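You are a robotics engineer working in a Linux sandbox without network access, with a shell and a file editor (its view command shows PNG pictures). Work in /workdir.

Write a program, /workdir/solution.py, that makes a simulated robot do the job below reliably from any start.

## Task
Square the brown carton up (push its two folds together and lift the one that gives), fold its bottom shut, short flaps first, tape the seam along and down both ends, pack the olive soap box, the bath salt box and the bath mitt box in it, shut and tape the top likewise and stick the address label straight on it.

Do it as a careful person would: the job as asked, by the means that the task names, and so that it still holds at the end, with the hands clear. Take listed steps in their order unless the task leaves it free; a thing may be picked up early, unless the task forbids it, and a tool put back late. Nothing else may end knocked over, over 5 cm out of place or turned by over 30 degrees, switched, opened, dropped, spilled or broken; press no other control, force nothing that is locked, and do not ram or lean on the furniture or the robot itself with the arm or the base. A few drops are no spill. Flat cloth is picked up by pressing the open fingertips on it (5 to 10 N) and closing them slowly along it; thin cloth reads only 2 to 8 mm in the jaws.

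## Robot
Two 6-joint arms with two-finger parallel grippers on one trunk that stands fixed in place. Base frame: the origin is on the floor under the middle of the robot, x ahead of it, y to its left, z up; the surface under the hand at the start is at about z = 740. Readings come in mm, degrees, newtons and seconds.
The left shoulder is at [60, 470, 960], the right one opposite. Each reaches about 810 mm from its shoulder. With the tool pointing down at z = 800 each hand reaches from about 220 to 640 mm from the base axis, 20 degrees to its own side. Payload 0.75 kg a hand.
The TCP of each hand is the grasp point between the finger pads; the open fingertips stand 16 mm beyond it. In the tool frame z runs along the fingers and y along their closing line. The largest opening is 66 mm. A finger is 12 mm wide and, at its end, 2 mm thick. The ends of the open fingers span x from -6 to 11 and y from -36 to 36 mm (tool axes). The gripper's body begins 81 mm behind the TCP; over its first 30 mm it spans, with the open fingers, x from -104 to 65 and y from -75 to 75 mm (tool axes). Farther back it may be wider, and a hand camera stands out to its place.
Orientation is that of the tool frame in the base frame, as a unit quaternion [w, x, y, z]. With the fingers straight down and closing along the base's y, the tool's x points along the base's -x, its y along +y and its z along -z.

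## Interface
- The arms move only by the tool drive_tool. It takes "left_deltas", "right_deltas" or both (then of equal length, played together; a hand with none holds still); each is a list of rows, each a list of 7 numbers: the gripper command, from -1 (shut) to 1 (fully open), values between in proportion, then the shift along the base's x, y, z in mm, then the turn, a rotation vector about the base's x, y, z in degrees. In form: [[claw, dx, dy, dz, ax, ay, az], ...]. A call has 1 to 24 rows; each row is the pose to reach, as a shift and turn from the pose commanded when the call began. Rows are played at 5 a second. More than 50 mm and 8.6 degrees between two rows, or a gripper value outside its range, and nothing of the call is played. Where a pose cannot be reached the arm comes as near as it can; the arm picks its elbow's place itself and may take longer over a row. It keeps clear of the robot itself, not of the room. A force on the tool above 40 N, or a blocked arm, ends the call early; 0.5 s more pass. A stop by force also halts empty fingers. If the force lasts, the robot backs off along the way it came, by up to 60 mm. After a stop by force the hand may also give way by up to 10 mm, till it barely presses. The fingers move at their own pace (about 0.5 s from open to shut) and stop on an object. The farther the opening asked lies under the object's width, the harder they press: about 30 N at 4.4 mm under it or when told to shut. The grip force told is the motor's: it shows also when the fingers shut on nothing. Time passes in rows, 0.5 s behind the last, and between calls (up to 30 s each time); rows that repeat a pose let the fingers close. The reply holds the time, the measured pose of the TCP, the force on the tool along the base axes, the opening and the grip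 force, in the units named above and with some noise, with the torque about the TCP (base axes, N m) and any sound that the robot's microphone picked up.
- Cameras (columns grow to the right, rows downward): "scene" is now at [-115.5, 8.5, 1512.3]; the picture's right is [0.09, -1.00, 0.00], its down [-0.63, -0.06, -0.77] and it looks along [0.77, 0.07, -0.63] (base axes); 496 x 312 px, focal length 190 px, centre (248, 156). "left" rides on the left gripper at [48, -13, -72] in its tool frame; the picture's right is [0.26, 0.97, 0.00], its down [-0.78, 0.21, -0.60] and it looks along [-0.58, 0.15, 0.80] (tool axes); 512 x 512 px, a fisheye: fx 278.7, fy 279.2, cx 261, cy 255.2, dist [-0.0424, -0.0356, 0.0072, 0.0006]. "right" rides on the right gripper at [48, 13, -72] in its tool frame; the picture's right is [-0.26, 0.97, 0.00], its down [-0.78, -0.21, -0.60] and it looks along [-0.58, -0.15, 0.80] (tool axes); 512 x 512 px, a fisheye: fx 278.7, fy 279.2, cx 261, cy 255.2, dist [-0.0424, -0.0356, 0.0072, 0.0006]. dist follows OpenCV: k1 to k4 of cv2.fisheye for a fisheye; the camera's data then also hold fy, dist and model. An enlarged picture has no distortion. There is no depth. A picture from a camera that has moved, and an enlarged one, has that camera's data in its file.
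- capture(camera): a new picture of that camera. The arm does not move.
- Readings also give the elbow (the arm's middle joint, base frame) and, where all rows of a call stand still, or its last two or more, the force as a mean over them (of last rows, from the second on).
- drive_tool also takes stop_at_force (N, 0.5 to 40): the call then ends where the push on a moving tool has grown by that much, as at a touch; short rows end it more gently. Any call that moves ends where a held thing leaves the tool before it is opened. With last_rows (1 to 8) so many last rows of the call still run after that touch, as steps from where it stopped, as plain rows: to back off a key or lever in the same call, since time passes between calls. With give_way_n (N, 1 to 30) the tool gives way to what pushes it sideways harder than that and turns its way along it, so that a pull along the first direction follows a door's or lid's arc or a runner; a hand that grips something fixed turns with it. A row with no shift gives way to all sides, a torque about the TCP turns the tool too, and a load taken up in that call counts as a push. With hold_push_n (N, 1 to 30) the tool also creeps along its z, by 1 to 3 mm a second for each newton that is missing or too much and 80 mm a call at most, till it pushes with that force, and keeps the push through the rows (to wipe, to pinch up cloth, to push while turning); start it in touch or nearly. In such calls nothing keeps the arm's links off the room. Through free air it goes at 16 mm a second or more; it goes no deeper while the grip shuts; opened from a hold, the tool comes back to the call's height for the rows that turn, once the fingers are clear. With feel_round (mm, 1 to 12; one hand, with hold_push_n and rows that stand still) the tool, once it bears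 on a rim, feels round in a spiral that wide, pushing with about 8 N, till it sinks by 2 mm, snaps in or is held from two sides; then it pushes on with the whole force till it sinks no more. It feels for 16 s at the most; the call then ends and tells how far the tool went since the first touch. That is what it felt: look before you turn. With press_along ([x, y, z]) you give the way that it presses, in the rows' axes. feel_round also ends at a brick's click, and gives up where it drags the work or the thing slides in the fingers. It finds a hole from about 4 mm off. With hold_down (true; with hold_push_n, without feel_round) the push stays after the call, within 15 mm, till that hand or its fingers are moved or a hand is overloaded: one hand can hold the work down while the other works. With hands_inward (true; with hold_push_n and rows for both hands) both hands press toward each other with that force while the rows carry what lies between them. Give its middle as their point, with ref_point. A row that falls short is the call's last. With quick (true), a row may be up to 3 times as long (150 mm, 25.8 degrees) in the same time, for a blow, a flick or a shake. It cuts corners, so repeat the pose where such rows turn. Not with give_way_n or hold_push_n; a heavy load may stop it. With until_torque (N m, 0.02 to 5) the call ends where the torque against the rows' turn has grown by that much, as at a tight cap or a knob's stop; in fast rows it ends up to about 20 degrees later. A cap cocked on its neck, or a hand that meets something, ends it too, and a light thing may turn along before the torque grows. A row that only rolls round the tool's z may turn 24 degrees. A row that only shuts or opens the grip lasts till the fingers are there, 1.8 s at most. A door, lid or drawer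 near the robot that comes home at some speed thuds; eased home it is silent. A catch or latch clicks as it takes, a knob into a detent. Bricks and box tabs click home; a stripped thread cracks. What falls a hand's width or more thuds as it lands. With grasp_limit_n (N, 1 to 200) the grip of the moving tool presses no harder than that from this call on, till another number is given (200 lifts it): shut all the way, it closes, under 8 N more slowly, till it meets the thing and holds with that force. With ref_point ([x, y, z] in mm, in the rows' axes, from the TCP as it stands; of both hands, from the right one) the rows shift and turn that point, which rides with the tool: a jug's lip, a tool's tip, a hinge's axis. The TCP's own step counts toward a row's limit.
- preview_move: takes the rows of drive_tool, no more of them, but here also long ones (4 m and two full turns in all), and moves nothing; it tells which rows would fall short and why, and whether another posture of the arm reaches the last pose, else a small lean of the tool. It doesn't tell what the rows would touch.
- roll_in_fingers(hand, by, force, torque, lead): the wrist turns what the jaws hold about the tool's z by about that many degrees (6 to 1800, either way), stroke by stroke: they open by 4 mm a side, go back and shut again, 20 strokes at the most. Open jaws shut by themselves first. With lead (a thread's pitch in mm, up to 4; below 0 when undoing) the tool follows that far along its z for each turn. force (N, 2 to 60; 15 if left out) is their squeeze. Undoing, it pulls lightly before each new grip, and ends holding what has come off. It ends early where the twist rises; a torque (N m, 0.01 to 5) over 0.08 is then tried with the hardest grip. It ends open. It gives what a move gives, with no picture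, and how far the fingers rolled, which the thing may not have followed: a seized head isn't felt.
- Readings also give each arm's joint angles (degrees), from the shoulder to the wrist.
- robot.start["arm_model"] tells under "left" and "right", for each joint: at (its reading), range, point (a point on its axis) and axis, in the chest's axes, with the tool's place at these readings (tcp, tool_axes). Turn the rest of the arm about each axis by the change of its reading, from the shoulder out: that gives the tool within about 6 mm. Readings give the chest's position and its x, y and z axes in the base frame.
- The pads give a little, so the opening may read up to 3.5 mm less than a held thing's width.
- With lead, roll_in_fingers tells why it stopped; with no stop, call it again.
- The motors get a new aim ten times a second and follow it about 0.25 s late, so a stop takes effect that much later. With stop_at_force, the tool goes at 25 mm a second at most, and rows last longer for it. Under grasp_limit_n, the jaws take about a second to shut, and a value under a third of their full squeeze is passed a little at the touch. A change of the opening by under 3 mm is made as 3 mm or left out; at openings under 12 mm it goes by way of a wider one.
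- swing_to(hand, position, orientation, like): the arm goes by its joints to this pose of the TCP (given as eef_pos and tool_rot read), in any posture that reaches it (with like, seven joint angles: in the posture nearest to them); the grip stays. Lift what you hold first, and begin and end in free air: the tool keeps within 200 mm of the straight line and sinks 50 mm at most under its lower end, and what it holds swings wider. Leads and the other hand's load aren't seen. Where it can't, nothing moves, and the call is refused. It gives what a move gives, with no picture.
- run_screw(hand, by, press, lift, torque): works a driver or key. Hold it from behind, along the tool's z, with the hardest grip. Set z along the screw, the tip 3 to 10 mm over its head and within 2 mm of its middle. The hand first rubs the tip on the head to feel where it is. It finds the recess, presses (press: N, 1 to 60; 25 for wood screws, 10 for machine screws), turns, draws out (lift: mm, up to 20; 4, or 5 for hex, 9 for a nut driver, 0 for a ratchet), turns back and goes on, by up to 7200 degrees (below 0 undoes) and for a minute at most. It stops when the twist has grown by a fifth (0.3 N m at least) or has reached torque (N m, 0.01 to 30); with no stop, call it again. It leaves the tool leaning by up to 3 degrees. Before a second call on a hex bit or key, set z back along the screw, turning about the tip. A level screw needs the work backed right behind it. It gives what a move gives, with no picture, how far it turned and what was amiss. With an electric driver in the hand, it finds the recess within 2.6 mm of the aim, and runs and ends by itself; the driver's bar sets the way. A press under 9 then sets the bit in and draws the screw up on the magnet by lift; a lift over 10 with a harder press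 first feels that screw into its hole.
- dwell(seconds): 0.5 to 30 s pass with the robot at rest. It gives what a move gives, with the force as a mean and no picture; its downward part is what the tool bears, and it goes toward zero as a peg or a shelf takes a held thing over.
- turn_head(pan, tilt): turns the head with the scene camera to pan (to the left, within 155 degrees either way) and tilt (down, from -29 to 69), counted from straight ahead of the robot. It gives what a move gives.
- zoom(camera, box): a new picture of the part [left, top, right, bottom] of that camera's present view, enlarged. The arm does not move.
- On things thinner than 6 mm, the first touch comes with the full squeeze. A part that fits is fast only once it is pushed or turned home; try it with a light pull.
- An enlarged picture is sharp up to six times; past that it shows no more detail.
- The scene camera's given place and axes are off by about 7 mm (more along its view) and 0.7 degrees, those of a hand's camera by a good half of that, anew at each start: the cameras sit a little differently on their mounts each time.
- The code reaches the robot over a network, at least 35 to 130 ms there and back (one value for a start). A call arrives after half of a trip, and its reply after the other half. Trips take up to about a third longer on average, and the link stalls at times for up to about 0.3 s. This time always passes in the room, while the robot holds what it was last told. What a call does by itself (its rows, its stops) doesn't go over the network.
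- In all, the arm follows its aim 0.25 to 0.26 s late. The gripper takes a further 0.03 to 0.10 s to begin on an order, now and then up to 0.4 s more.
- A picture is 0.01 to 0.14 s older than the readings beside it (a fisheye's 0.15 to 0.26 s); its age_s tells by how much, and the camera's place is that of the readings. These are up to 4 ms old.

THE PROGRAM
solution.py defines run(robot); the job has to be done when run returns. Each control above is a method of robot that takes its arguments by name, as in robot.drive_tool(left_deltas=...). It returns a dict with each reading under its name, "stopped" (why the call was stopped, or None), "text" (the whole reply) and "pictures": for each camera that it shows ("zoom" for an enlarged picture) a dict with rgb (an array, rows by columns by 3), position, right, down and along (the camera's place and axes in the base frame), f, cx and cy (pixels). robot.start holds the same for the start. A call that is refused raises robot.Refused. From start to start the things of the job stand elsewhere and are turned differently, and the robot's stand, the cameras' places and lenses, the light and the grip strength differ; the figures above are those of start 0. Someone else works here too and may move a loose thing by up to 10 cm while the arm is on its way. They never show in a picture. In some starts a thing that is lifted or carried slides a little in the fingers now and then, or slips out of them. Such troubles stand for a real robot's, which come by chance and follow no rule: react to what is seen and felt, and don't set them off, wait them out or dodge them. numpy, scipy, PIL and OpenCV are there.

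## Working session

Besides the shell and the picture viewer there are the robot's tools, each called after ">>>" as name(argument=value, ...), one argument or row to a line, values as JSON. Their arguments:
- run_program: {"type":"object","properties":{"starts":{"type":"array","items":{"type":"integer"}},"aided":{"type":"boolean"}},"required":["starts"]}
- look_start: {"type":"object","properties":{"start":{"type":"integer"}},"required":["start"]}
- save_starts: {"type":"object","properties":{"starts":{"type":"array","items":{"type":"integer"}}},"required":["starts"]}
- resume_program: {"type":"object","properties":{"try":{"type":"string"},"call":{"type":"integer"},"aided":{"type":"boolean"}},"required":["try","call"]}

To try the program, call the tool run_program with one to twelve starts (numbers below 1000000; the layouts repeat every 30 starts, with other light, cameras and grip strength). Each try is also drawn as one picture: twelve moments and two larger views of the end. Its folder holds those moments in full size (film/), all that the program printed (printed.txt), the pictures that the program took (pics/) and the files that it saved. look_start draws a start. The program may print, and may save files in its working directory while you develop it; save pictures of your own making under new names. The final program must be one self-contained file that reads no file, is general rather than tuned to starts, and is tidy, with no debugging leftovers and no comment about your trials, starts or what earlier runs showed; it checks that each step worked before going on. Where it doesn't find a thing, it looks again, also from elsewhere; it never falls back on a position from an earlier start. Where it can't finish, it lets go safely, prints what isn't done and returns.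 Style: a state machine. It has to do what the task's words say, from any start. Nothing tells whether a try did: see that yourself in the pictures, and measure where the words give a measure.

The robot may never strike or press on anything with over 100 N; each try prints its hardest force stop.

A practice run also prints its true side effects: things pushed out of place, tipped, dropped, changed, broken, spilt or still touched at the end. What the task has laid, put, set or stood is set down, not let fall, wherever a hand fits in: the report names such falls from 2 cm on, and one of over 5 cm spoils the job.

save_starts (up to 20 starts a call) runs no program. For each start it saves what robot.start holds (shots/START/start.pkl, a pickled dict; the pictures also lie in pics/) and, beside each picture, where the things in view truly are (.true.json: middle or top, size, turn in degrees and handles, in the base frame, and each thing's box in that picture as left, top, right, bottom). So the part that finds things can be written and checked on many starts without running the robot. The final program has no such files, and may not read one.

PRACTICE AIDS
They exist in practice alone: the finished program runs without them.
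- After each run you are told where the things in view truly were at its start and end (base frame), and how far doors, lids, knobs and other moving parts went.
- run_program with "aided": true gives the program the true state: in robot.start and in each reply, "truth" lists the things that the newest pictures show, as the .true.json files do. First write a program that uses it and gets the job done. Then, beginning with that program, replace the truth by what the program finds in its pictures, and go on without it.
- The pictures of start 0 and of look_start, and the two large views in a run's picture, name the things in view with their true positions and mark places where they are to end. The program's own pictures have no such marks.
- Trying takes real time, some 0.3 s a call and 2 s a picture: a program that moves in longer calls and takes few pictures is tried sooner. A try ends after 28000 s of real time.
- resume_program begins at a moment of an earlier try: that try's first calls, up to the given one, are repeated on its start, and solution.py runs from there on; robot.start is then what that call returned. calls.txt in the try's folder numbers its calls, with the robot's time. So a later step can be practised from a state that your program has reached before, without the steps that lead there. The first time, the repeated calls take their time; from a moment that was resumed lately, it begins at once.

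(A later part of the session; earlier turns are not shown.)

```bash
cd /workdir; sed -n 1,400p src/c_job.py
```

```text
# ---------------------------------------------------------------- the job

PARKED = {LEFT: vec(250, 650, 1100), RIGHT: vec(250, -650, 1100)}
# Fingertips, azimuth, tilt and roll of the right hand and the way that its wrist is bent; the left one mirrors them.
SHOWN_POSES = (((390, -260, 940), (70, 30, -10), 1), ((330, -120, 870), (110, 35, 100), 1), ((340, 30, 870), (130, 35, 100), 1),
               ((410, -20, 940), (80, 55, 100), 1), ((340, 20, 870), (130, 45, 180), 1), ((420, -210, 870), (120, 35, -170), 1),
               ((360, -240, 940), (80, 45, -100), 1), ((390, -170, 880), (50, 60, 10), 1), ((420, -250, 940), (60, 60, 180), -1),
               ((420, -150, 870), (120, 20, 160), -1))
TASKS = ("square the carton up", "fold the bottom shut", "tape the bottom", *(f"pack the {kind.name}" for kind in BOXES),
         "fold the top shut", "tape the top", "stick the label on")
END_NAMES = {BOTTOM: "bottom", TOP: "top"}
MOST_TRIES = {"slide_flat": 9, "raise_flap": 8, "fold_short_flaps": 6, "take_gun": 7, "place_carton": 6, "recover": 8, "review_squaring": 8, "review_flaps": 6, "give_up": 1}
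SPRING_BACK, OVER_SQUARE, LEAST_SQUARE, LEAST_FOLD = 54.0, 138.0, 80.0, 35.0
CREASE_TORQUE = 240.0
SEAM, TAPE_END, TAPE_PRESS, ROLLER_DRIFT = LENGTH + 2 * CARD, 55.0, 8.0, 4.0
SQUEEZE, SQUEEZE_OFFSET = 6.5, 29.0
GRIP_DEPTH, BOX_SQUEEZE = 13.0, 12.0
PICK_TILTS = [(3, 0), (12, 0), (20, 0), (10, 8), (20, 8), (30, 0), (30, 8), (10, 16), (20, 16), (30, 16), (40, 8), (20, 24), (35, 24)]
LABEL_PITCHES, LABEL_ASIDES = (33, 42, 25, 50, 58), (18, 10, 25, 5, 0, 32)
CARRY_TILTS = [(3, 0), (8, 5), (12, 10), (16, 15), (20, 20), (26, 25)]


def choose(arm, routes, beside=None, easy=EASY_BEND, flex_sign=1):
    """The first route that the arm follows with ease, or else the one that stretches it least."""
    best, most = None, LEAST_BEND
    for route in routes:
        bend = arm.least_bend(route, flex_sign, beside)
        if bend >= easy:
            return route
        if bend > most:
            best, most = route, bend
    if best is None:
        raise Trouble(f"the work is out of the {arm.side} arm's reach")
    return best


def is_parked(arm):
    return norm(arm.aim.pos - PARKED[arm.side]) < 30


def crease_force(bend, radius):
    return CREASE_TORQUE / radius * float(np.clip(bend / SPRING_BACK, 0, 1))


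def between(start, end, share, height=0.0):
    """Turn and new middle of a carton on its way from start to end."""
    return (turn_by(share * turn_between(start.axes, end.axes)),
            start.middle + share * (end.middle - start.middle) + height * EZ)


class Job:
    """The state machine: each state is a method that does one step, checks it and names the next."""

    def __init__(self, robot):
        self.rig = Rig(robot)
        self.left, self.right = self.rig.arms
        self.eye = Eye(self.rig)
        self.carton = self.lane = self.gun = self.held = None
        self.end = BOTTOM
        self.to_do, self.doubtful = list(TASKS), []
        self.roller_trim = np.zeros(3)
        self.tries = Counter()
        self.state = self.review = "calibrate"

    def step(self):
        state = self.state
        self.tries[state, len(self.to_do)] += 1
        try:
            if self.attempt > MOST_TRIES.get(state, 4):
                self.state = "give_up"
            else:
                self.state = getattr(self, state)()
        except (Trouble, self.rig.robot.Refused) as trouble:
            print(f"{state.replace('_', ' ')}: {trouble}")
            self.state = None if state == "give_up" else "recover"

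    @property
    def attempt(self):
        return self.tries[self.state, len(self.to_do)]

    @property
    def boxes_left(self):
        return [kind for kind in BOXES if f"pack the {kind.name}" in self.to_do]

    def tick(self, task):
        if task in self.to_do:
            self.to_do.remove(task)

    # ------------------------------------------------------------ when something goes wrong

    def let_go(self):
        """Put down what is held, and take both hands out of the way."""
        rig, (held, arms) = self.rig, self.held or (None, ())
        if held == "gun" and self.right.width > 10:
            self.roller_trim = np.zeros(3)
            rig.go(self.right, Aim(self.right.pos + 15 * EZ, load=NO_LOAD), Aim(self.right.pos + 90 * EZ), step=12)
            rig.go(self.right, self.gun_ready(), step=20)
            self.lay_gun_down()
        elif held == "load":
            rig.lower(arms, min(arm.tip[2] for arm in arms) - TABLE - 25, step=6)
            rig.move({arm: Aim(grip=jaws(arm.width + 20), load=NO_LOAD) for arm in arms}, pause=4, grasp_limit_n=200)
        self.held = None
        rig.relax(*rig.arms)
        for arm in rig.arms:
            if not is_parked(arm):
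                for up in (970 - arm.tip[2], 60, 0):
                    with suppress(Trouble):
                        self.withdraw(arm, 60, max(up, 0))
                        break
        self.park(*rig.arms)

    def recover(self):
        self.let_go()
        return self.review

    def give_up(self):
        print("Not done: " + ", ".join(self.doubtful + self.to_do))
        self.let_go()

    def finish(self):
        return "give_up" if self.doubtful else None

    def lying_guesses(self):
        lying = replace(self.carton, origin=(TABLE + CARD) * EZ, axes=turn(EZ, -90))
        return [replace(lying, shear=shear).moved(self.carton.middle, 0) for shear in (2, 38, 90)]

    def review_squaring(self):
        """Go on from how the carton lies or stands."""
        standing = replace(self.carton, shear=90).standing(self.carton.middle, WORK_HEADING, bottom_up=True)
        self.carton = self.eye.likeliest([*self.lying_guesses(), standing])
        self.carton = self.eye.carton(self.carton, BACK_BOTTOM)
        if self.carton.shear < 10:
            return "slide_flat"
        return "place_carton" if not self.carton.lying else "stand_up" if self.carton.shear > LEAST_SQUARE else "make_room"

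    def review_flaps(self):
        """Go on from how far the flaps are folded."""
        near, far = (self.flap_toward(side * self.seam[2]) for side in (-1, 1))
        raised = -40.0 * (far == BACK_BOTTOM)
        guesses = [self.carton.with_flaps({**dict.fromkeys(self.short_flaps, short), near: near_angle, far: far_angle})
                   for short, near_angle, far_angle in ((0, 0, raised), (65, 0, raised), (87, 50, raised), (87, 50, 50), (90, 90, 90))]
        self.carton = self.eye.likeliest(guesses + self.lying_guesses() * (self.end == BOTTOM), near, far)
        if self.carton.lying:
            self.review = "review_squaring"
            return self.review
        if self.carton.flaps[far] > LEAST_FOLD:
            return "take_gun"
        return "fold_near_flap" if self.carton.flaps[near] > LEAST_FOLD else "place_carton"

    def review_turn(self):
        """Go on from which end of the carton is up."""
        spot, direction = self.carton.middle, bearing(self.seam[1])
        self.carton = self.eye.likeliest([self.carton.standing(spot, direction, bottom_up) for bottom_up in (True, False)])
        self.end = TOP if self.carton.axes[2, 1] > 0 else BOTTOM
        return "place_carton" if self.end == TOP else "turn_over"

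    # ------------------------------------------------------------ moves that several states use

    def park(self, *arms):
        for arm in arms:
            if not is_parked(arm):
                self.rig.swing(arm, Aim(PARKED[arm.side], tool(0, 0), load=NO_LOAD))

    def hover(self, arm, aim, height=110.0):
        """Swing in above aim, as high as the arm reaches."""
        options = [replace(aim, pos=aim.pos + EZ * height * share) for share in (1, 0.8, 0.6, 0.4, 0.2)]
        self.rig.swing(arm, max(options, key=lambda above: min(arm.least_bend([above, aim]), EASY_BEND)))

    def arrive(self, arm, aim, height=110.0):
        self.hover(arm, aim, height)
        self.rig.go(arm, aim)

    def withdraw(self, arm, back, up):
        """Draw the hand back along its fingers and up, less far up where the arm would be stretched."""
        rig = self.rig
        away = arm.aim.pos - back * arm.aim.rot[:, 2]
        homeward = unit((arm.shoulder - away) * (1, 1, 0))
        rig.go(arm, *choose(arm, ([Aim(arm.aim.pos - 25 * arm.aim.rot[:, 2] + 8 * EZ, load=NO_LOAD), Aim(away + up * EZ + inward * homeward)]
                                  for inward in (0, 15, 30, 45)), flex_sign=1 if arm.planned[4] > 0 else -1), step=14)

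    def touch_down(self, arm, point, rot, table=False):
        """Lower the shut fingertips onto a level face at point; returns the height that they read there."""
        self.rig.go(arm, tip_at(point + 9 * EZ, rot), tip_at(point + 5 * EZ, rot))
        if not self.rig.lower([arm], 21):
            raise Trouble("the fingers found no surface")
        if table and abs(arm.tip[2] - TABLE) < 7:
            self.eye.note_touch(arm, TABLE + 0.5)
        return arm.tip[2]

    def stand_back(self, expected, *flaps):
        """Take the hands out of the view, and see how the carton has come to stand."""
        self.carton = expected
        self.park(*self.rig.arms)
        self.carton = self.eye.carton(expected, *flaps)

    def confirm_carton(self):
        """Look once more with the hands poised: someone may have moved the carton meanwhile."""
        seen = self.eye.carton(self.carton)
        if not seen.is_near(self.carton, 12, 6):
            self.carton = seen
            raise Trouble("the carton is not where it was")

    # ------------------------------------------------------------ squaring up

    def calibrate(self):
        """Each hand shows its open fingers to the head camera in several postures."""
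        self.park(self.left, self.right)
        self.eye.face(0)
        for arm in self.rig.arms:
            for point, (azimuth, tilt, roll), flex_sign in SHOWN_POSES:
                self.rig.swing(arm, tip_at(vec(*point) * (1, arm.sign, 1), tool(arm.sign * azimuth, tilt, arm.sign * roll)), flex_sign)
                self.eye.sight_hand(arm)
            self.park(arm)
        if min(self.eye.calibrate()) < 10:
            raise Trouble("the fingers are not plain to see")
        return "survey"

    def survey(self):
        self.review = "survey"
        self.carton = self.eye.flat_carton()
        self.lane = self.eye.lane()
        self.review = "review_squaring"
        return "slide_flat"

    def slide_flat(self):
        """Draw the flat carton to where both hands can work on it."""
        rig, carton, goal = self.rig, self.carton, self.lane.flat_place(self.carton)
        if goal is None or self.attempt % 4 == 0:
            return "raise_flap"
        routes = {}
        for arm, along in ((self.left, -35), (self.right, 175)):
            spot = carton.point(along, 0, 8)
            path = [middle + spin @ (spot - carton.middle)
                    for spin, middle in (between(carton, goal, share) for share in np.linspace(0, 1, 6))]
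            toward = bearing(path[3] - arm.shoulder)
            routes[arm] = choose(arm, ([tip_at(p, tool(toward, tilt, 90), grip=SHUT) for p in path]
                                        for tilt in (12, 22, 32, 40, 46)))
        for arm, route in routes.items():
            self.arrive(arm, replace(route[0], pos=route[0].pos + 20 * EZ))
            self.confirm_carton()
            drop = self.touch_down(arm, route[0].pos + TIP * route[0].rot[:, 2], route[0].rot) - TABLE - 11.5
            pull = 3 * unit(route[-1].pos - route[0].pos)
            routes[arm] = [replace(aim, pos=aim.pos + drop * EZ, load=wrench(min(i, 1) * pull - 7 * EZ))
                           for i, aim in enumerate(route)]
        rig.move(routes, step=8, pause=2)
        rig.relax(*rig.arms)
        rig.move({arm: Aim(arm.pos + 70 * EZ) for arm in rig.arms})
        self.stand_back(replace(goal, flaps=carton.flaps))
        return "slide_flat"

    def bend_flap(self, goal, push, ajar):
        """Hold the flat carton down and bend its upper bottom flap up: by its edge, or from below if it is ajar."""
        rig, left, right, carton = self.rig, self.left, self.right, self.carton
        _, v, _ = carton.axes.T
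        hold, = choose(right, ([tip_at(spot, tool(bearing(spot - right.shoulder) + 25, tilt), grip=SHUT)]
                               for spot in (carton.point(along, 5, 20) for along in (80, 110, 140))
                               for tilt in (35, 42, 48, 54)))
        self.arrive(right, hold)
        self.confirm_carton()
        self.touch_down(right, hold.pos + TIP * hold.rot[:, 2] - 11.5 * EZ, hold.rot)
        rig.press(right, -23 * EZ)

        hinge = carton.point(60, -HEIGHT / 2, 0)
        beside = hinge - (FLAP + 14) * v - CARD * EZ
        rot = choose(left, ([tip_at(point, tool(bearing(v) + aside, tilt, roll)) for point in (beside, beside + 90 * EZ, hinge + FLAP * EZ)]
                            for roll in (90, -90) for aside in (0, -15, -30, -42, -54) for tilt in (44, 38, 32)))[0].rot

        def arc(angle, radius, inward=0.0, onward=0.0):
            out, on = sin(angle) * EZ - cos(angle) * v, sin(angle) * v + cos(angle) * EZ
            return tip_at(hinge + 5.6 * EZ + radius * out, rot, onward * on - inward * out)

        self.arrive(left, tip_at(beside + 18 * EZ, rot, grip=SHUT))
        if ajar:
            rig.go(left, arc(8, FLAP + 12), arc(12, FLAP - 8), step=5)
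        else:
            hinge[2] = self.touch_down(left, beside + 1.4 * EZ, rot, table=True) - 1.4
            rig.go(left, tip_at(hinge - (FLAP + 12) * v + 8 * EZ, rot), step=4)
            rig.settle(left, tolerance=1.5)
            rig.go(left, tip_at(hinge - (FLAP - 6) * v + 8 * EZ, rot), tip_at(hinge - (FLAP - 6) * v + 8 * EZ, rot, 3 * v),
                   tip_at(hinge - (FLAP - 6) * v + 3.6 * EZ, rot, 3 * v), step=3)
            hinge += v * ((left.tip - hinge) @ v + FLAP - 1)
        rig.go(left, *(arc(a, FLAP - 5, 4, min(push, a / 4)) for a in (6, 15, 25, 35, 45, 60, 75, goal)[2 * ajar:]), step=4)
        rig.go(left, *(arc(a, FLAP - 9) for a in (75, 60, 45, 30)), step=7)
        rig.go(left, arc(25, FLAP + 16))
        rig.relax(right)
        rig.move({right: Aim(right.aim.pos + 90 * EZ), left: Aim(left.aim.pos + 60 * EZ)})
        self.stand_back(carton.with_flaps({BACK_BOTTOM: -41.0}), BACK_BOTTOM)

    def raise_flap(self):
        """Bare the lower bottom flap, by which the carton can then be pinned."""
        if self.eye.is_raised(self.carton, BACK_BOTTOM):
            return "open_carton" if self.carton.flaps[BACK_BOTTOM] < -LEAST_FOLD else "raise_flap_further"
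        self.bend_flap(90, 4, ajar=False)
        return "raise_flap"

    def raise_flap_further(self):
        self.bend_flap(102, 7, ajar=True)
        return "open_carton"

    def shear(self, goal, hold=0):
        """Pin the front flap, push the right fold toward the left one and lift it, till the walls stand at goal."""
        rig, left, right, carton = self.rig, self.left, self.right, self.carton
        u, v, _ = carton.axes.T
        flat = carton.shear < 10
        spot = carton.point(62 if flat else 5, -HEIGHT / 2 - FLAP + 10, 1.4)
        _, before, _ = choose(left, ([tip_at(spot - 24 * v + 90 * EZ, rot), tip_at(spot - 24 * v + 22 * EZ, rot, grip=SHUT), tip_at(spot, rot, -18 * EZ)]
                                     for roll in (90, -90) for aside in (0, -12, -25, -38, -50, -60) for tilt in (46, 42, 38)
                                     for rot in [tool(bearing(v) + aside, tilt, roll)]))
        self.arrive(left, before)
        self.confirm_carton()
        spot[2] = self.touch_down(left, spot, before.rot)
        rig.press(left, -18 * EZ)

        hinge = carton.point(LENGTH / 2, -34 if flat else -20, 0)

        def arc(angle, radius, inward=0.0, onward=0.0):
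            out, on = cos(angle) * u + sin(angle) * EZ, cos(angle) * EZ - sin(angle) * u
            toward = np.interp(angle, (10, 90), (bearing(-u), bearing(hinge - right.shoulder) + 15))
            rot = tool(toward, np.interp(angle, (2, 12, 60, 140), (7, 18, 35, 55)), 90)
            return tip_at(hinge + radius * out, rot, onward * on - inward * out, SHUT)

        push = 7 + 2 * self.attempt if flat else 6

        def lift(angle):
            radius, inward, onward = (np.interp(angle, (25, 70), ends) for ends in ((WIDTH, WIDTH - 12), (push, 0), (2, 3)))
            return arc(angle - np.interp(angle, (0, 60), (0, 2)), radius, inward, onward)

        def braced(route, pin=left.aim.load):
            return {right: route, left: [Aim(load=pin + wrench(0.4 * flat * max(-aim.load[:3] @ u - 3, 0) * u)) for aim in route]}

        if flat:
            start = arc(0, WIDTH + 13)
            self.arrive(right, replace(start, pos=start.pos + 10 * EZ))
            hinge[2] = self.touch_down(right, hinge + (WIDTH + 13) * u - CARD * EZ, start.rot, table=True) + CARD
            rig.go(right, arc(0.4, WIDTH + 12), step=4)
            rig.settle(right)
            rig.go(right, arc(0.4, WIDTH), arc(0.4, WIDTH, 6), step=4)
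            hinge += u * np.clip((right.tip - hinge) @ u - WIDTH - 2, -10, 10)
            rig.move(braced([arc(0.4, WIDTH, push), lift(5), lift(10)]), step=4)
        else:
            self.arrive(right, arc(carton.shear - 8, WIDTH + 24 if carton.shear < 60 else WIDTH - 12))
            rig.go(right, lift(carton.shear - 6), step=8)
        rig.move(braced([lift(a) for a in np.linspace(max(carton.shear, 10), goal, 12)[1:]]), step=7, pause=2)
        if hold:
            rig.wait(hold)
        note(self, "pushed")
        rest = goal - SPRING_BACK
        rig.go(right, *(arc(a, WIDTH - 10) for a in np.linspace(goal, rest - 14, 6)[1:]), arc(rest - 14, WIDTH + 25), step=14)
        rig.relax(left)
        rig.go(left, tip_at(spot + 5 * EZ, before.rot, grip=jaws(12)), pause=2)
        upright = turn(np.cross(EZ, v), 7) @ before.rot
        rig.go(left, tip_at(spot + 5 * EZ - 16 * v, upright), tip_at(spot + 22 * EZ - 24 * v, upright), step=8)
        rig.move({right: Aim(right.aim.pos + 70 * EZ), left: Aim(left.aim.pos + 210 * EZ - 10 * v)})
        if flat:
            self.eye.calibrate()
        self.stand_back(replace(carton, shear=rest), BACK_BOTTOM)

    def open_carton(self):
        self.shear(98)
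        if self.carton.shear < 20:
            raise Trouble("the carton has stayed flat")
        return "make_room"

    def carry_by_flap(self, flap, goal, lift):
        """Take the carton by a long flap and set it down as goal."""
        rig, left, carton = self.rig, self.left, self.carton
        hinge, along, out, normal = carton.flap_frame(flap)
        u = unit(along) * np.sign(along @ (hinge - left.shoulder))
        hinge = hinge + u * ((carton.middle - hinge) @ u)

        def route(splay, aside):
            rot = tool_along(-out * cos(splay) + u * sin(splay), normal)
            point = hinge + 45 * out - aside * u

            def carried(share, height):
                spin, middle = between(carton, goal, share, height)
                return Aim(middle + spin @ (point - carton.middle), spin @ rot, SHUT)

            return [Aim(point - 55 * rot[:, 2], rot, jaws(46), NO_LOAD), Aim(point),
                    *(carried(share, lift) for share in np.linspace(0, 1, 7)), carried(1, min(lift, 8)), carried(1, -2)]

        before, grasp, *carried = choose(left, (route(splay, aside) for aside in (0, 25, 50)
                                                         for splay in (15, 8, 25, 0, 35)))
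        self.arrive(left, before, 70)
        self.confirm_carton()
        rig.go(left, grasp, step=14)
        rig.grip(left, SHUT)
        if not 0.8 < left.width < 8:
            raise Trouble("the flap is not between the fingers")
        self.held = "load", [left]
        rig.go(left, *carried[:-2], step=18, swivel=5)
        note(self, "carried")
        rig.go(left, *carried[-2:], step=6)
        rig.grip(left, jaws(30))
        self.held = None
        rig.shift(left, -55 * left.aim.rot[:, 2], step=14)

    def make_room(self):
```

```bash
cd /workdir; sed -n 401,760p src/c_job.py
```

```text
        goal = replace(self.carton, origin=self.lane.squaring_place(), axes=turn(EZ, -90))
        if self.carton.is_near(goal, 15 * self.attempt, 5 * self.attempt):
            return "square"
        self.carry_by_flap(BACK_BOTTOM, goal, 25)
        self.rig.shift(self.left, 40 * EZ)
        self.stand_back(goal)
        return "make_room"

    def square(self):
        self.shear(OVER_SQUARE, hold=28)
        return "stand_up" if self.carton.shear > LEAST_SQUARE else "make_room"

    def stand_up(self):
        self.tick("square the carton up")
        goal = self.carton.standing(*self.lane.taping_place(), bottom_up=True)
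        self.carry_by_flap(BACK_BOTTOM, goal, 45)
        self.stand_back(goal, BACK_BOTTOM)
        return "place_carton"

    def place_carton(self):
        """Slide the standing carton by its far flap to where the next step is within reach."""
        packing = self.end == TOP and self.boxes_left
        self.review = "review_turn" if packing else "review_flaps"
        spot, direction = self.lane.packing_place() if self.end == TOP else self.lane.taping_place()
        _, run, across = self.seam
        goal = self.carton.moved(spot, wrap(direction - bearing(run), 180))
        if self.carton.is_near(goal, 10 + 4 * self.attempt, 4 + 2 * self.attempt):
            return "pack" if packing else "fold_short_flaps"
        self.carry_by_flap(self.flap_toward(across), goal, 2)
        self.stand_back(goal)
        return "place_carton"

    # ------------------------------------------------------------ shutting

    def on_flap(self, flap, angle, radius, rot, push=1.0, shift=0.0):
        """Aim with the shut fingertips on a flap's outside, when it is folded by angle."""
        bent = self.carton.with_flaps({flap: angle})
        hinge, _, out, normal = bent.flap_frame(flap)
        force = push * crease_force(angle - self.carton.flaps[flap], radius)
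        corner = 5 * abs(rot[:, 0] @ normal) + 2 * abs(rot[:, 1] @ normal)
        return tip_at(hinge + radius * out + (CARD + corner) * normal + shift, rot, -force * normal, SHUT)

    @property
    def seam(self):
        """Middle of the shut flaps' outside, the way that the tape runs, and the way across it to the far flap."""
        u = self.carton.axes[:, 0]
        run = u * np.sign(u @ heading(WORK_HEADING))
        return self.carton.middle + (HEIGHT + CARD) / 2 * EZ, run, np.cross(run, EZ)

    @property
    def long_flaps(self):
        return (FRONT, self.end), (BACK, self.end)

    @property
    def short_flaps(self):
        return (LEFT_WALL, self.end), (RIGHT_WALL, self.end)

    def flap_toward(self, direction):
        return max(((wall, self.end) for wall in range(4)), key=lambda flap: self.carton.wall_frame(flap[0])[2] @ direction)

    def short_fold(self, flap, goal, radii, leans, sideways, roll):
        inward = -self.carton.wall_frame(flap[0])[2]
        return [self.on_flap(flap, angle, np.interp(angle, (40, 100), radii),
                             rolled(tool_leaning(inward, np.interp(angle, (-10, 35, 90), leans), sideways), roll))
                for angle in np.linspace(self.carton.flaps[flap] - 16, goal, 12)]

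    def fold_short_flaps(self):
        """Both at once, so that the pushes cancel."""
        rig, left, right = self.rig, self.left, self.right
        _, run, _ = self.seam
        routes = {left: choose(left, (self.short_fold(self.flap_toward(run), 116, (54, 46), (32, 32, 22), sideways, roll)
                                      for roll in (180, 195, 210) for sideways in (0, -8, -16))),
                  right: choose(right, (self.short_fold(self.flap_toward(-run), 116, (54, 33), leans, sideways, 90)
                                        for sideways in (0, -8, -16, -24, -32) for leans in ((42, 42, 42), (30, 40, 42), (22, 32, 42))), easy=50)}
        for arm, route in routes.items():
            self.hover(arm, route[0], 70)
        self.confirm_carton()
        rig.move({arm: route[0] for arm, route in routes.items()})
        rig.move({arm: route[1:6] for arm, route in routes.items()}, step=7)
        print("  short", right.lag @ run, -left.lag @ run)
        if (right.lag - left.lag) @ run > 35:
            rig.move({arm: [route[0], Aim(route[0].pos + 50 * EZ)] for arm, route in routes.items()}, step=12)
            self.stand_back(self.carton)
            return "spread_long_flaps"
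        rig.move({arm: route[6:] for arm, route in routes.items()}, step=7)
        self.carton = self.eye.glimpse(self.carton.with_flaps(dict.fromkeys(self.short_flaps, 110.0)))
        return "hand_over"

    def spread_long_flaps(self):
        """A long flap that leans inward bars the short ones: bend both outward."""
        rig, (_, _, across) = self.rig, self.seam
        flaps = {self.left: self.flap_toward(across), self.right: self.flap_toward(-across)}

        def route(flap, lean, sideways):
            rest, inward = min(self.carton.flaps[flap], 0), -self.carton.wall_frame(flap[0])[2]
            rot = rolled(tool_leaning(inward, lean, sideways), -90)

            def beside(angle, push, height):
                hinge, _, out, _ = self.carton.with_flaps({flap: angle}).flap_frame(flap)
                return tip_at(hinge + FLAP * out + (9 + lean / 3) * inward + height * EZ, rot, -push * inward, SHUT)

            return [beside(rest + 14, 0, 25), beside(rest + 14, 0, -14), beside(rest, 0, -14), beside(rest - 17, 3, -14),
                    beside(rest + 6, 0, -14), beside(rest + 6, 0, 45)]

        routes = {arm: choose(arm, (route(flap, lean, sideways) for lean in (15, 22, 29) for sideways in (0, 10, 20, -10))) for arm, flap in flaps.items()}
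        for arm, aims in routes.items():
            self.arrive(arm, aims[0], 50)
        rig.settle(*rig.arms, tolerance=2)
        rig.move({arm: aims[1:4] for arm, aims in routes.items()}, step=5, pause=2)
        note(self, "spread")
        rig.move({arm: aims[4:] for arm, aims in routes.items()}, step=12)
        self.stand_back(self.carton.with_flaps({flap: min(self.carton.flaps[flap], -3.0) for flap in self.long_flaps}))
        return "place_carton"

    def hand_over(self):
        """The open left hand takes both short flaps over, with a finger on each."""
        rig, left, right = self.rig, self.left, self.right
        _, run, _ = self.seam
        near, far = self.flap_toward(run), self.flap_toward(-run)

        def holding(lean):
            top, run, across = self.seam
            rot = rolled(tool_leaning(-run, lean, -4), 180)
            low = top + 36 * across - 5 * run - 19 * EZ
            return [tip_at(low + 23 * run + 70 * EZ, rot, grip=OPEN), tip_at(low + 23 * run + 4 * EZ, rot), tip_at(low, rot)]

        hold = choose(left, (holding(lean) for lean in (10, 13, 16, 19, 22, 26)))
        aside, = choose(right, (self.short_fold(far, 116, (54, 33), (lean,) * 3, sideways, 90)[-1:]
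                                for sideways in (-16, -24, -32, -40, -46) for lean in (45, 51)), beside=(left, hold))
        rig.go(right, replace(aside, load=wrench(-8 * EZ)), swivel=4)
        rig.relax(left)
        note(self, "folded")
        rig.go(left, Aim(left.aim.pos + 55 * EZ + 10 * run), hold[0], step=14)
        before, self.carton = self.carton, self.eye.glimpse(self.carton.with_flaps({near: 68.0}))
        hold = [replace(aim, pos=aim.pos + self.carton.middle - before.middle) for aim in hold]
        rig.go(left, hold[0])
        rig.settle(left, tolerance=2)
        rig.go(left, *hold[1:], step=8)
        note(self, "over")
        rig.relax(right)
        self.withdraw(right, 70, 70)
        note(self, "held")
        self.carton = self.eye.glimpse(self.carton.with_flaps({near: 104.0, far: 96.0}), far)
        if self.carton.flaps[far] < 80:
            raise Trouble("a short flap has sprung back")
        return "fold_near_flap"

    def fold_near_flap(self):
        """The right fingertips press on the flap's edge, which keeps the carton on its feet, and lead it round."""
        rig, left, right = self.rig, self.left, self.right
        top, run, across = self.seam
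        flap = self.flap_toward(-across)
        rest = self.carton.flaps[flap]
        outward = (4, 8, 0, 6)[(self.attempt - 1) % 4]

        def pose(angle, sideways, aside, clear=0.0):
            hinge, _, out, normal = self.carton.with_flaps({flap: angle}).flap_frame(flap)
            rot = rolled(tool_leaning(across, np.interp(angle, (0, 45, 80), (15, 25, 42)), sideways), -90)
            radius, squeeze = np.interp(angle, (45, 80), (FLAP + 1, 46)), np.interp(angle, (45, 70), (5, 0))
            point = hinge + (radius + clear) * out + np.interp(angle, (0, 45, 60), (outward, 4, 7)) * normal - aside * run
            force = -squeeze * out - crease_force(angle - rest, radius) * normal
            return tip_at(point, rot, force * (clear == 0), SHUT)

        fold = choose(right, ([pose(rest, sideways, aside, 16), pose(rest, sideways, aside, 0.1),
                               *(pose(angle, sideways, aside) for angle in np.linspace(rest, 89, 10))]
                              for aside in (55, 65, 75, 85) for sideways in (20, 28, 12, 36)), beside=(left, [left.aim]))
        self.arrive(right, fold[0], 60)
        rig.settle(right)
        rig.go(right, *fold[1:3], step=5, pause=1)
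        print("  edge", right.lag)
        if right.lag[2] > 5.5:
            rig.go(right, replace(fold[0], pos=np.append(right.pos[:2], fold[0].pos[2] + 10)), Aim(fold[0].pos + 40 * EZ), step=12)
            self.carton = self.eye.glimpse(self.carton)
            return "fold_near_flap"
        rig.go(right, *fold[3:7], step=5)
        print("  half", right.lag)
        if right.lag[2] < -10:
            rig.go(right, *fold[5:1:-1], fold[0], step=8)
            raise Trouble("the long flap is caught on a short one")
        rig.go(right, *fold[7:], step=5, pause=1)
        rig.press(right, -15 * EZ)
        print("  near", right.tip[2] - top[2])
        if abs(right.tip[2] - top[2] - 3) > 10:
            raise Trouble("the long flap has not come down")
        self.carton = self.carton.with_flaps({flap: 88.0, **dict.fromkeys(self.short_flaps, 90.0)})
        if not is_parked(left):
            self.withdraw(left, 80, 50)
            self.park(left)
        self.carton = self.eye.glimpse(self.carton, self.flap_toward(across))
        return "fold_far_flap"

    def fold_far_flap(self):
        """The right hand holds the carton by the shut flap while the left one pushes the last flap over."""
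        rig, left, right = self.rig, self.left, self.right
        _, run, across = self.seam
        flap = self.flap_toward(across)
        rest = self.carton.flaps[flap]

        def pose(angle, sideways, shift):
            rot = rolled(tool_leaning(-across, np.interp(angle, (-50, 30), (78, 45)), sideways), -90)
            return self.on_flap(flap, angle, np.interp(angle, (0, 60), (60, 52)), rot, shift=shift * run)

        fold = choose(left, ([pose(angle, sideways, shift) for angle in (rest - 18, *np.linspace(rest, 89, 12))]
                                      for shift in (-15, 10, 35) for sideways in (15, 25, 35)), beside=(right, [right.aim]))
        self.arrive(left, replace(fold[0], pos=fold[0].pos - 45 * fold[0].rot[:, 2]), 90)
        rig.go(left, fold[0])
        braced = [Aim(load=right.aim.load - wrench(0.5 * (aim.load[:3] @ across) * across)) for aim in fold]
        rig.move({left: fold[1:], right: braced[1:]}, step=6, pause=2)
        for force in (11, 15, 19):
            rig.go(left, tip_at(fold[-1].pos + TIP * fold[-1].rot[:, 2], fold[-1].rot, -force * EZ), pause=2)
            if left.lag[2] > -5:
                break
        note(self, "shut")
        rig.wait(8)
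        rig.relax(left, right)
        rig.move({arm: Aim(arm.aim.pos + 25 * EZ - 70 * arm.aim.rot[:, 2]) for arm in rig.arms}, step=14)
        self.stand_back(self.carton.with_flaps(dict.fromkeys(self.long_flaps, 50.0)), *self.long_flaps)
        if min(self.carton.flaps[flap] for flap in self.long_flaps) < LEAST_FOLD:
            raise Trouble("a long flap is not folded")
        self.tick(f"fold the {END_NAMES[self.end]} shut")
        return "take_gun"

    # ------------------------------------------------------------ taping

    def take_gun(self):
        rig, right = self.rig, self.right
        self.gun = gun = self.eye.gun()
        self.roller_trim = np.zeros(3)
        grasp = tip_at(gun.origin + gun.axes @ GUN_GRASP, gun.axes @ tool(0, GUN_TILT, 180), grip=jaws(50))
        self.arrive(right, replace(grasp, pos=grasp.pos - 55 * grasp.rot[:, 2]), 70)
        rig.settle(right, tolerance=1.5)
        seen = self.eye.gun()
        if norm(seen.origin - gun.origin) > 12:
            raise Trouble("the tape gun is not where it was")
        rig.go(right, grasp, step=10)
        rig.grip(right, SHUT)
        if not 16 < right.width < 26:
            raise Trouble("the tape gun's handle is not between the fingers")
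        self.held = "gun", [right]
        gun.hand_pos, gun.hand_rot = gun.axes.T @ (right.pos - gun.origin), gun.axes.T @ right.rot
        rig.go(right, *(gun.tipped(angle) for angle in np.linspace(5, 65, 7)), step=14, swivel=5)
        rig.go(right, gun.tipped(65, 25), self.gun_lifted(), step=20)
        rig.go(right, self.gun_ready())
        self.check_gun()
        return "hold_flaps"

    def check_gun(self):
        note_gun(self)
        pivot = self.eye.gun_pivot(self.gun, self.right)
        print("  pivot", pivot)
        if abs(pivot) > 5:
            self.gun = self.gun.pivoted(pivot)
            raise Trouble("the tape gun has turned in the jaws")

    def gun_lifted(self):
        aim = self.gun.tipped(65, 110)
        homeward = unit((self.right.shoulder - aim.pos) * (1, 1, 0))
        return choose(self.right, ([replace(aim, pos=aim.pos + inward * homeward)] for inward in (0, 15, 30, 45)), easy=64)[0]

    def hold_flaps(self):
        """The left hand presses both long flaps flat, with a finger on each."""
        rig, left = self.rig, self.left
        top, run, across = self.seam
        spot = top + 45 * run + 2 * across
        above, flat = choose(left, ([tip_at(spot + 75 * EZ, rot, grip=OPEN), tip_at(spot + 2 * EZ, rot, -12 * EZ)]
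                                             for lean in (30, 24, 36) for roll in (0, 180)
                                             for rot in [rolled(tool_leaning(-run, lean, closing=across), roll)]))
        self.arrive(left, above, 50)
        rig.settle(left, tolerance=2)
        self.confirm_carton()
        rig.go(left, flat, step=9, pause=2)
        self.carton = self.eye.glimpse(self.carton.with_flaps(dict.fromkeys(self.long_flaps, 90.0)))
        return "tape_first_end"

    def roller_at(self, along, height, lean, onward=0.0, down=0.0):
        """Aim with the roller's axle along the seam from its first end and above it, pushing onward and down."""
        top, run, across = self.seam
        point = top + (along - SEAM / 2) * run + height * EZ - ROLLER_DRIFT * across
        return self.gun.hanging(point + self.roller_trim, run, lean, onward * run - down * EZ)

    @property
    def roller_lag(self):
        (aimed, aimed_axes), (origin, axes) = (self.gun.pose(hand.pos, hand.rot) for hand in (self.right.aim, self.right))
        return aimed - origin + (aimed_axes - axes) @ ROLLER

    def gun_ready(self):
        return self.roller_at(-60, 25, 5)

    def stick_on_wall(self, along, heights, lean, push):
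        """Roll a short way on an end wall, harder each time, till tape is heard to come off; returns that push."""
        rig, right, at = self.rig, self.right, self.roller_at
        for harder in np.sign(push) * vec(0, 2, 4):
            rips = rig.rips
            rig.go(right, at(along, heights[0], lean), at(along, heights[0], lean, push + harder), step=5, pause=2)
            rig.go(right, at(along, heights[1], lean, push + harder), step=3)
            if rig.rips > rips:
                return push + harder
            rig.go(right, *(at(along - 18 * np.sign(push), height, lean) for height in heights[::-1]), step=10)
        raise Trouble("the tape does not stick")

    def tape_first_end(self):
        """Press the tape on the end wall, roll it up the wall and lead it over the edge."""
        rig, right, at = self.rig, self.right, self.roller_at
        wall, above = -ROLLER_RADIUS, ROLLER_RADIUS + 13
        rig.go(right, at(wall - 30, -TAPE_END, 3), step=12)
        rig.settle(right, tolerance=2)
        push = self.stick_on_wall(wall, (-TAPE_END, -24), 3, 6)
        rig.go(right, at(wall, -3, 3, push), step=3)
        rig.go(right, at(wall, 7, 3, 2), at(wall + 2, above, 0), at(13, above, -3), step=5, pause=1)
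        for _ in range(2):
            miss = self.roller_lag - self.roller_trim
            print("  miss", miss)
            if norm(miss) < 4:
                break
            self.roller_trim = np.clip(self.roller_trim + miss, -15, 15)
            rig.go(right, at(13, above, -3), pause=1)
        rig.go(right, at(13, ROLLER_RADIUS, -3), at(13, ROLLER_RADIUS, -3, 0, TAPE_PRESS), step=4.5, pause=2)
        sunk = self.roller_lag[2] - self.roller_trim[2]
        print("  sunk", sunk)
        if sunk > 12:
            rig.go(right, at(wall - 30, 0, 0), step=10)
            raise Trouble("the roller has not come onto the flaps")
        self.roller_trim[2] = np.clip(-sunk, -8, 8)
        rig.go(right, at(85, ROLLER_RADIUS, -8, 1, TAPE_PRESS), step=4.5)
        note_gun(self)
        return "tape_seam"

    def tape_seam(self):
        """The left hand makes way and the roller runs on. Under both loads the upturned carton would sway on its flaps."""
        rig, left, right, at = self.rig, self.left, self.right, self.roller_at
        top, run, across = self.seam
        rig.relax(left)
        rig.shift(left, 20 * EZ - 50 * left.aim.rot[:, 2], step=10)
        spot = top + 48 * across - 5 * run
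        above, flat = choose(left, ([tip_at(spot + 25 * EZ, rot, grip=OPEN), tip_at(spot + 3 * EZ, rot, -12 * EZ)]
                                    for lean in (60, 55, 50) for sideways in (0, 10, 20)
                                    for rot in [rolled(tool_leaning(-across, lean, sideways), 90)]))
        rig.go(left, Aim(left.aim.pos + 60 * across + 20 * run), replace(above, pos=above.pos + 40 * across), above)
        rig.settle(left, tolerance=2)
        rig.go(right, at(SEAM - 40, ROLLER_RADIUS, -8, 1, TAPE_PRESS), step=4, pause=1)
        self.roller_trim += run * np.clip((self.roller_lag - self.roller_trim) @ run, -12, 12)
        rig.go(right, at(SEAM - 10, ROLLER_RADIUS, -8, 1, TAPE_PRESS), step=4, pause=1)
        note_gun(self)
        rig.go(left, replace(flat, load=NO_LOAD), step=6)
        rig.move({left: flat, right: at(SEAM - 10, ROLLER_RADIUS + 2, -8)}, pause=2)
        self.roller_trim = np.zeros(3)
        self.carton = self.eye.glimpse(self.carton)
        return "tape_last_end"

    def tape_last_end(self):
        """Lead the tape over the edge and roll it down the end wall."""
        rig, right, at = self.rig, self.right, self.roller_at
        wall = SEAM + ROLLER_RADIUS + 6
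        lean = max((67, 64, 61, 58), key=lambda lean: min(right.least_bend([at(wall + 18, -5, lean), at(wall + 18, -24, lean), at(wall, -52, lean, -7)]), 58))
        rig.go(right, at(wall, ROLLER_RADIUS + 2, -5), at(wall + 14, 8, 30), at(wall + 18, -5, lean), step=10, swivel=4)
        rig.go(right, at(wall + 18, -22, lean), step=4)
        push = self.stick_on_wall(wall, (-22, -40), lean, -7)
        rig.go(right, at(wall, -54, lean, push), step=2.5, pause=1)
        note_gun(self)
        return "cut_tape"
```

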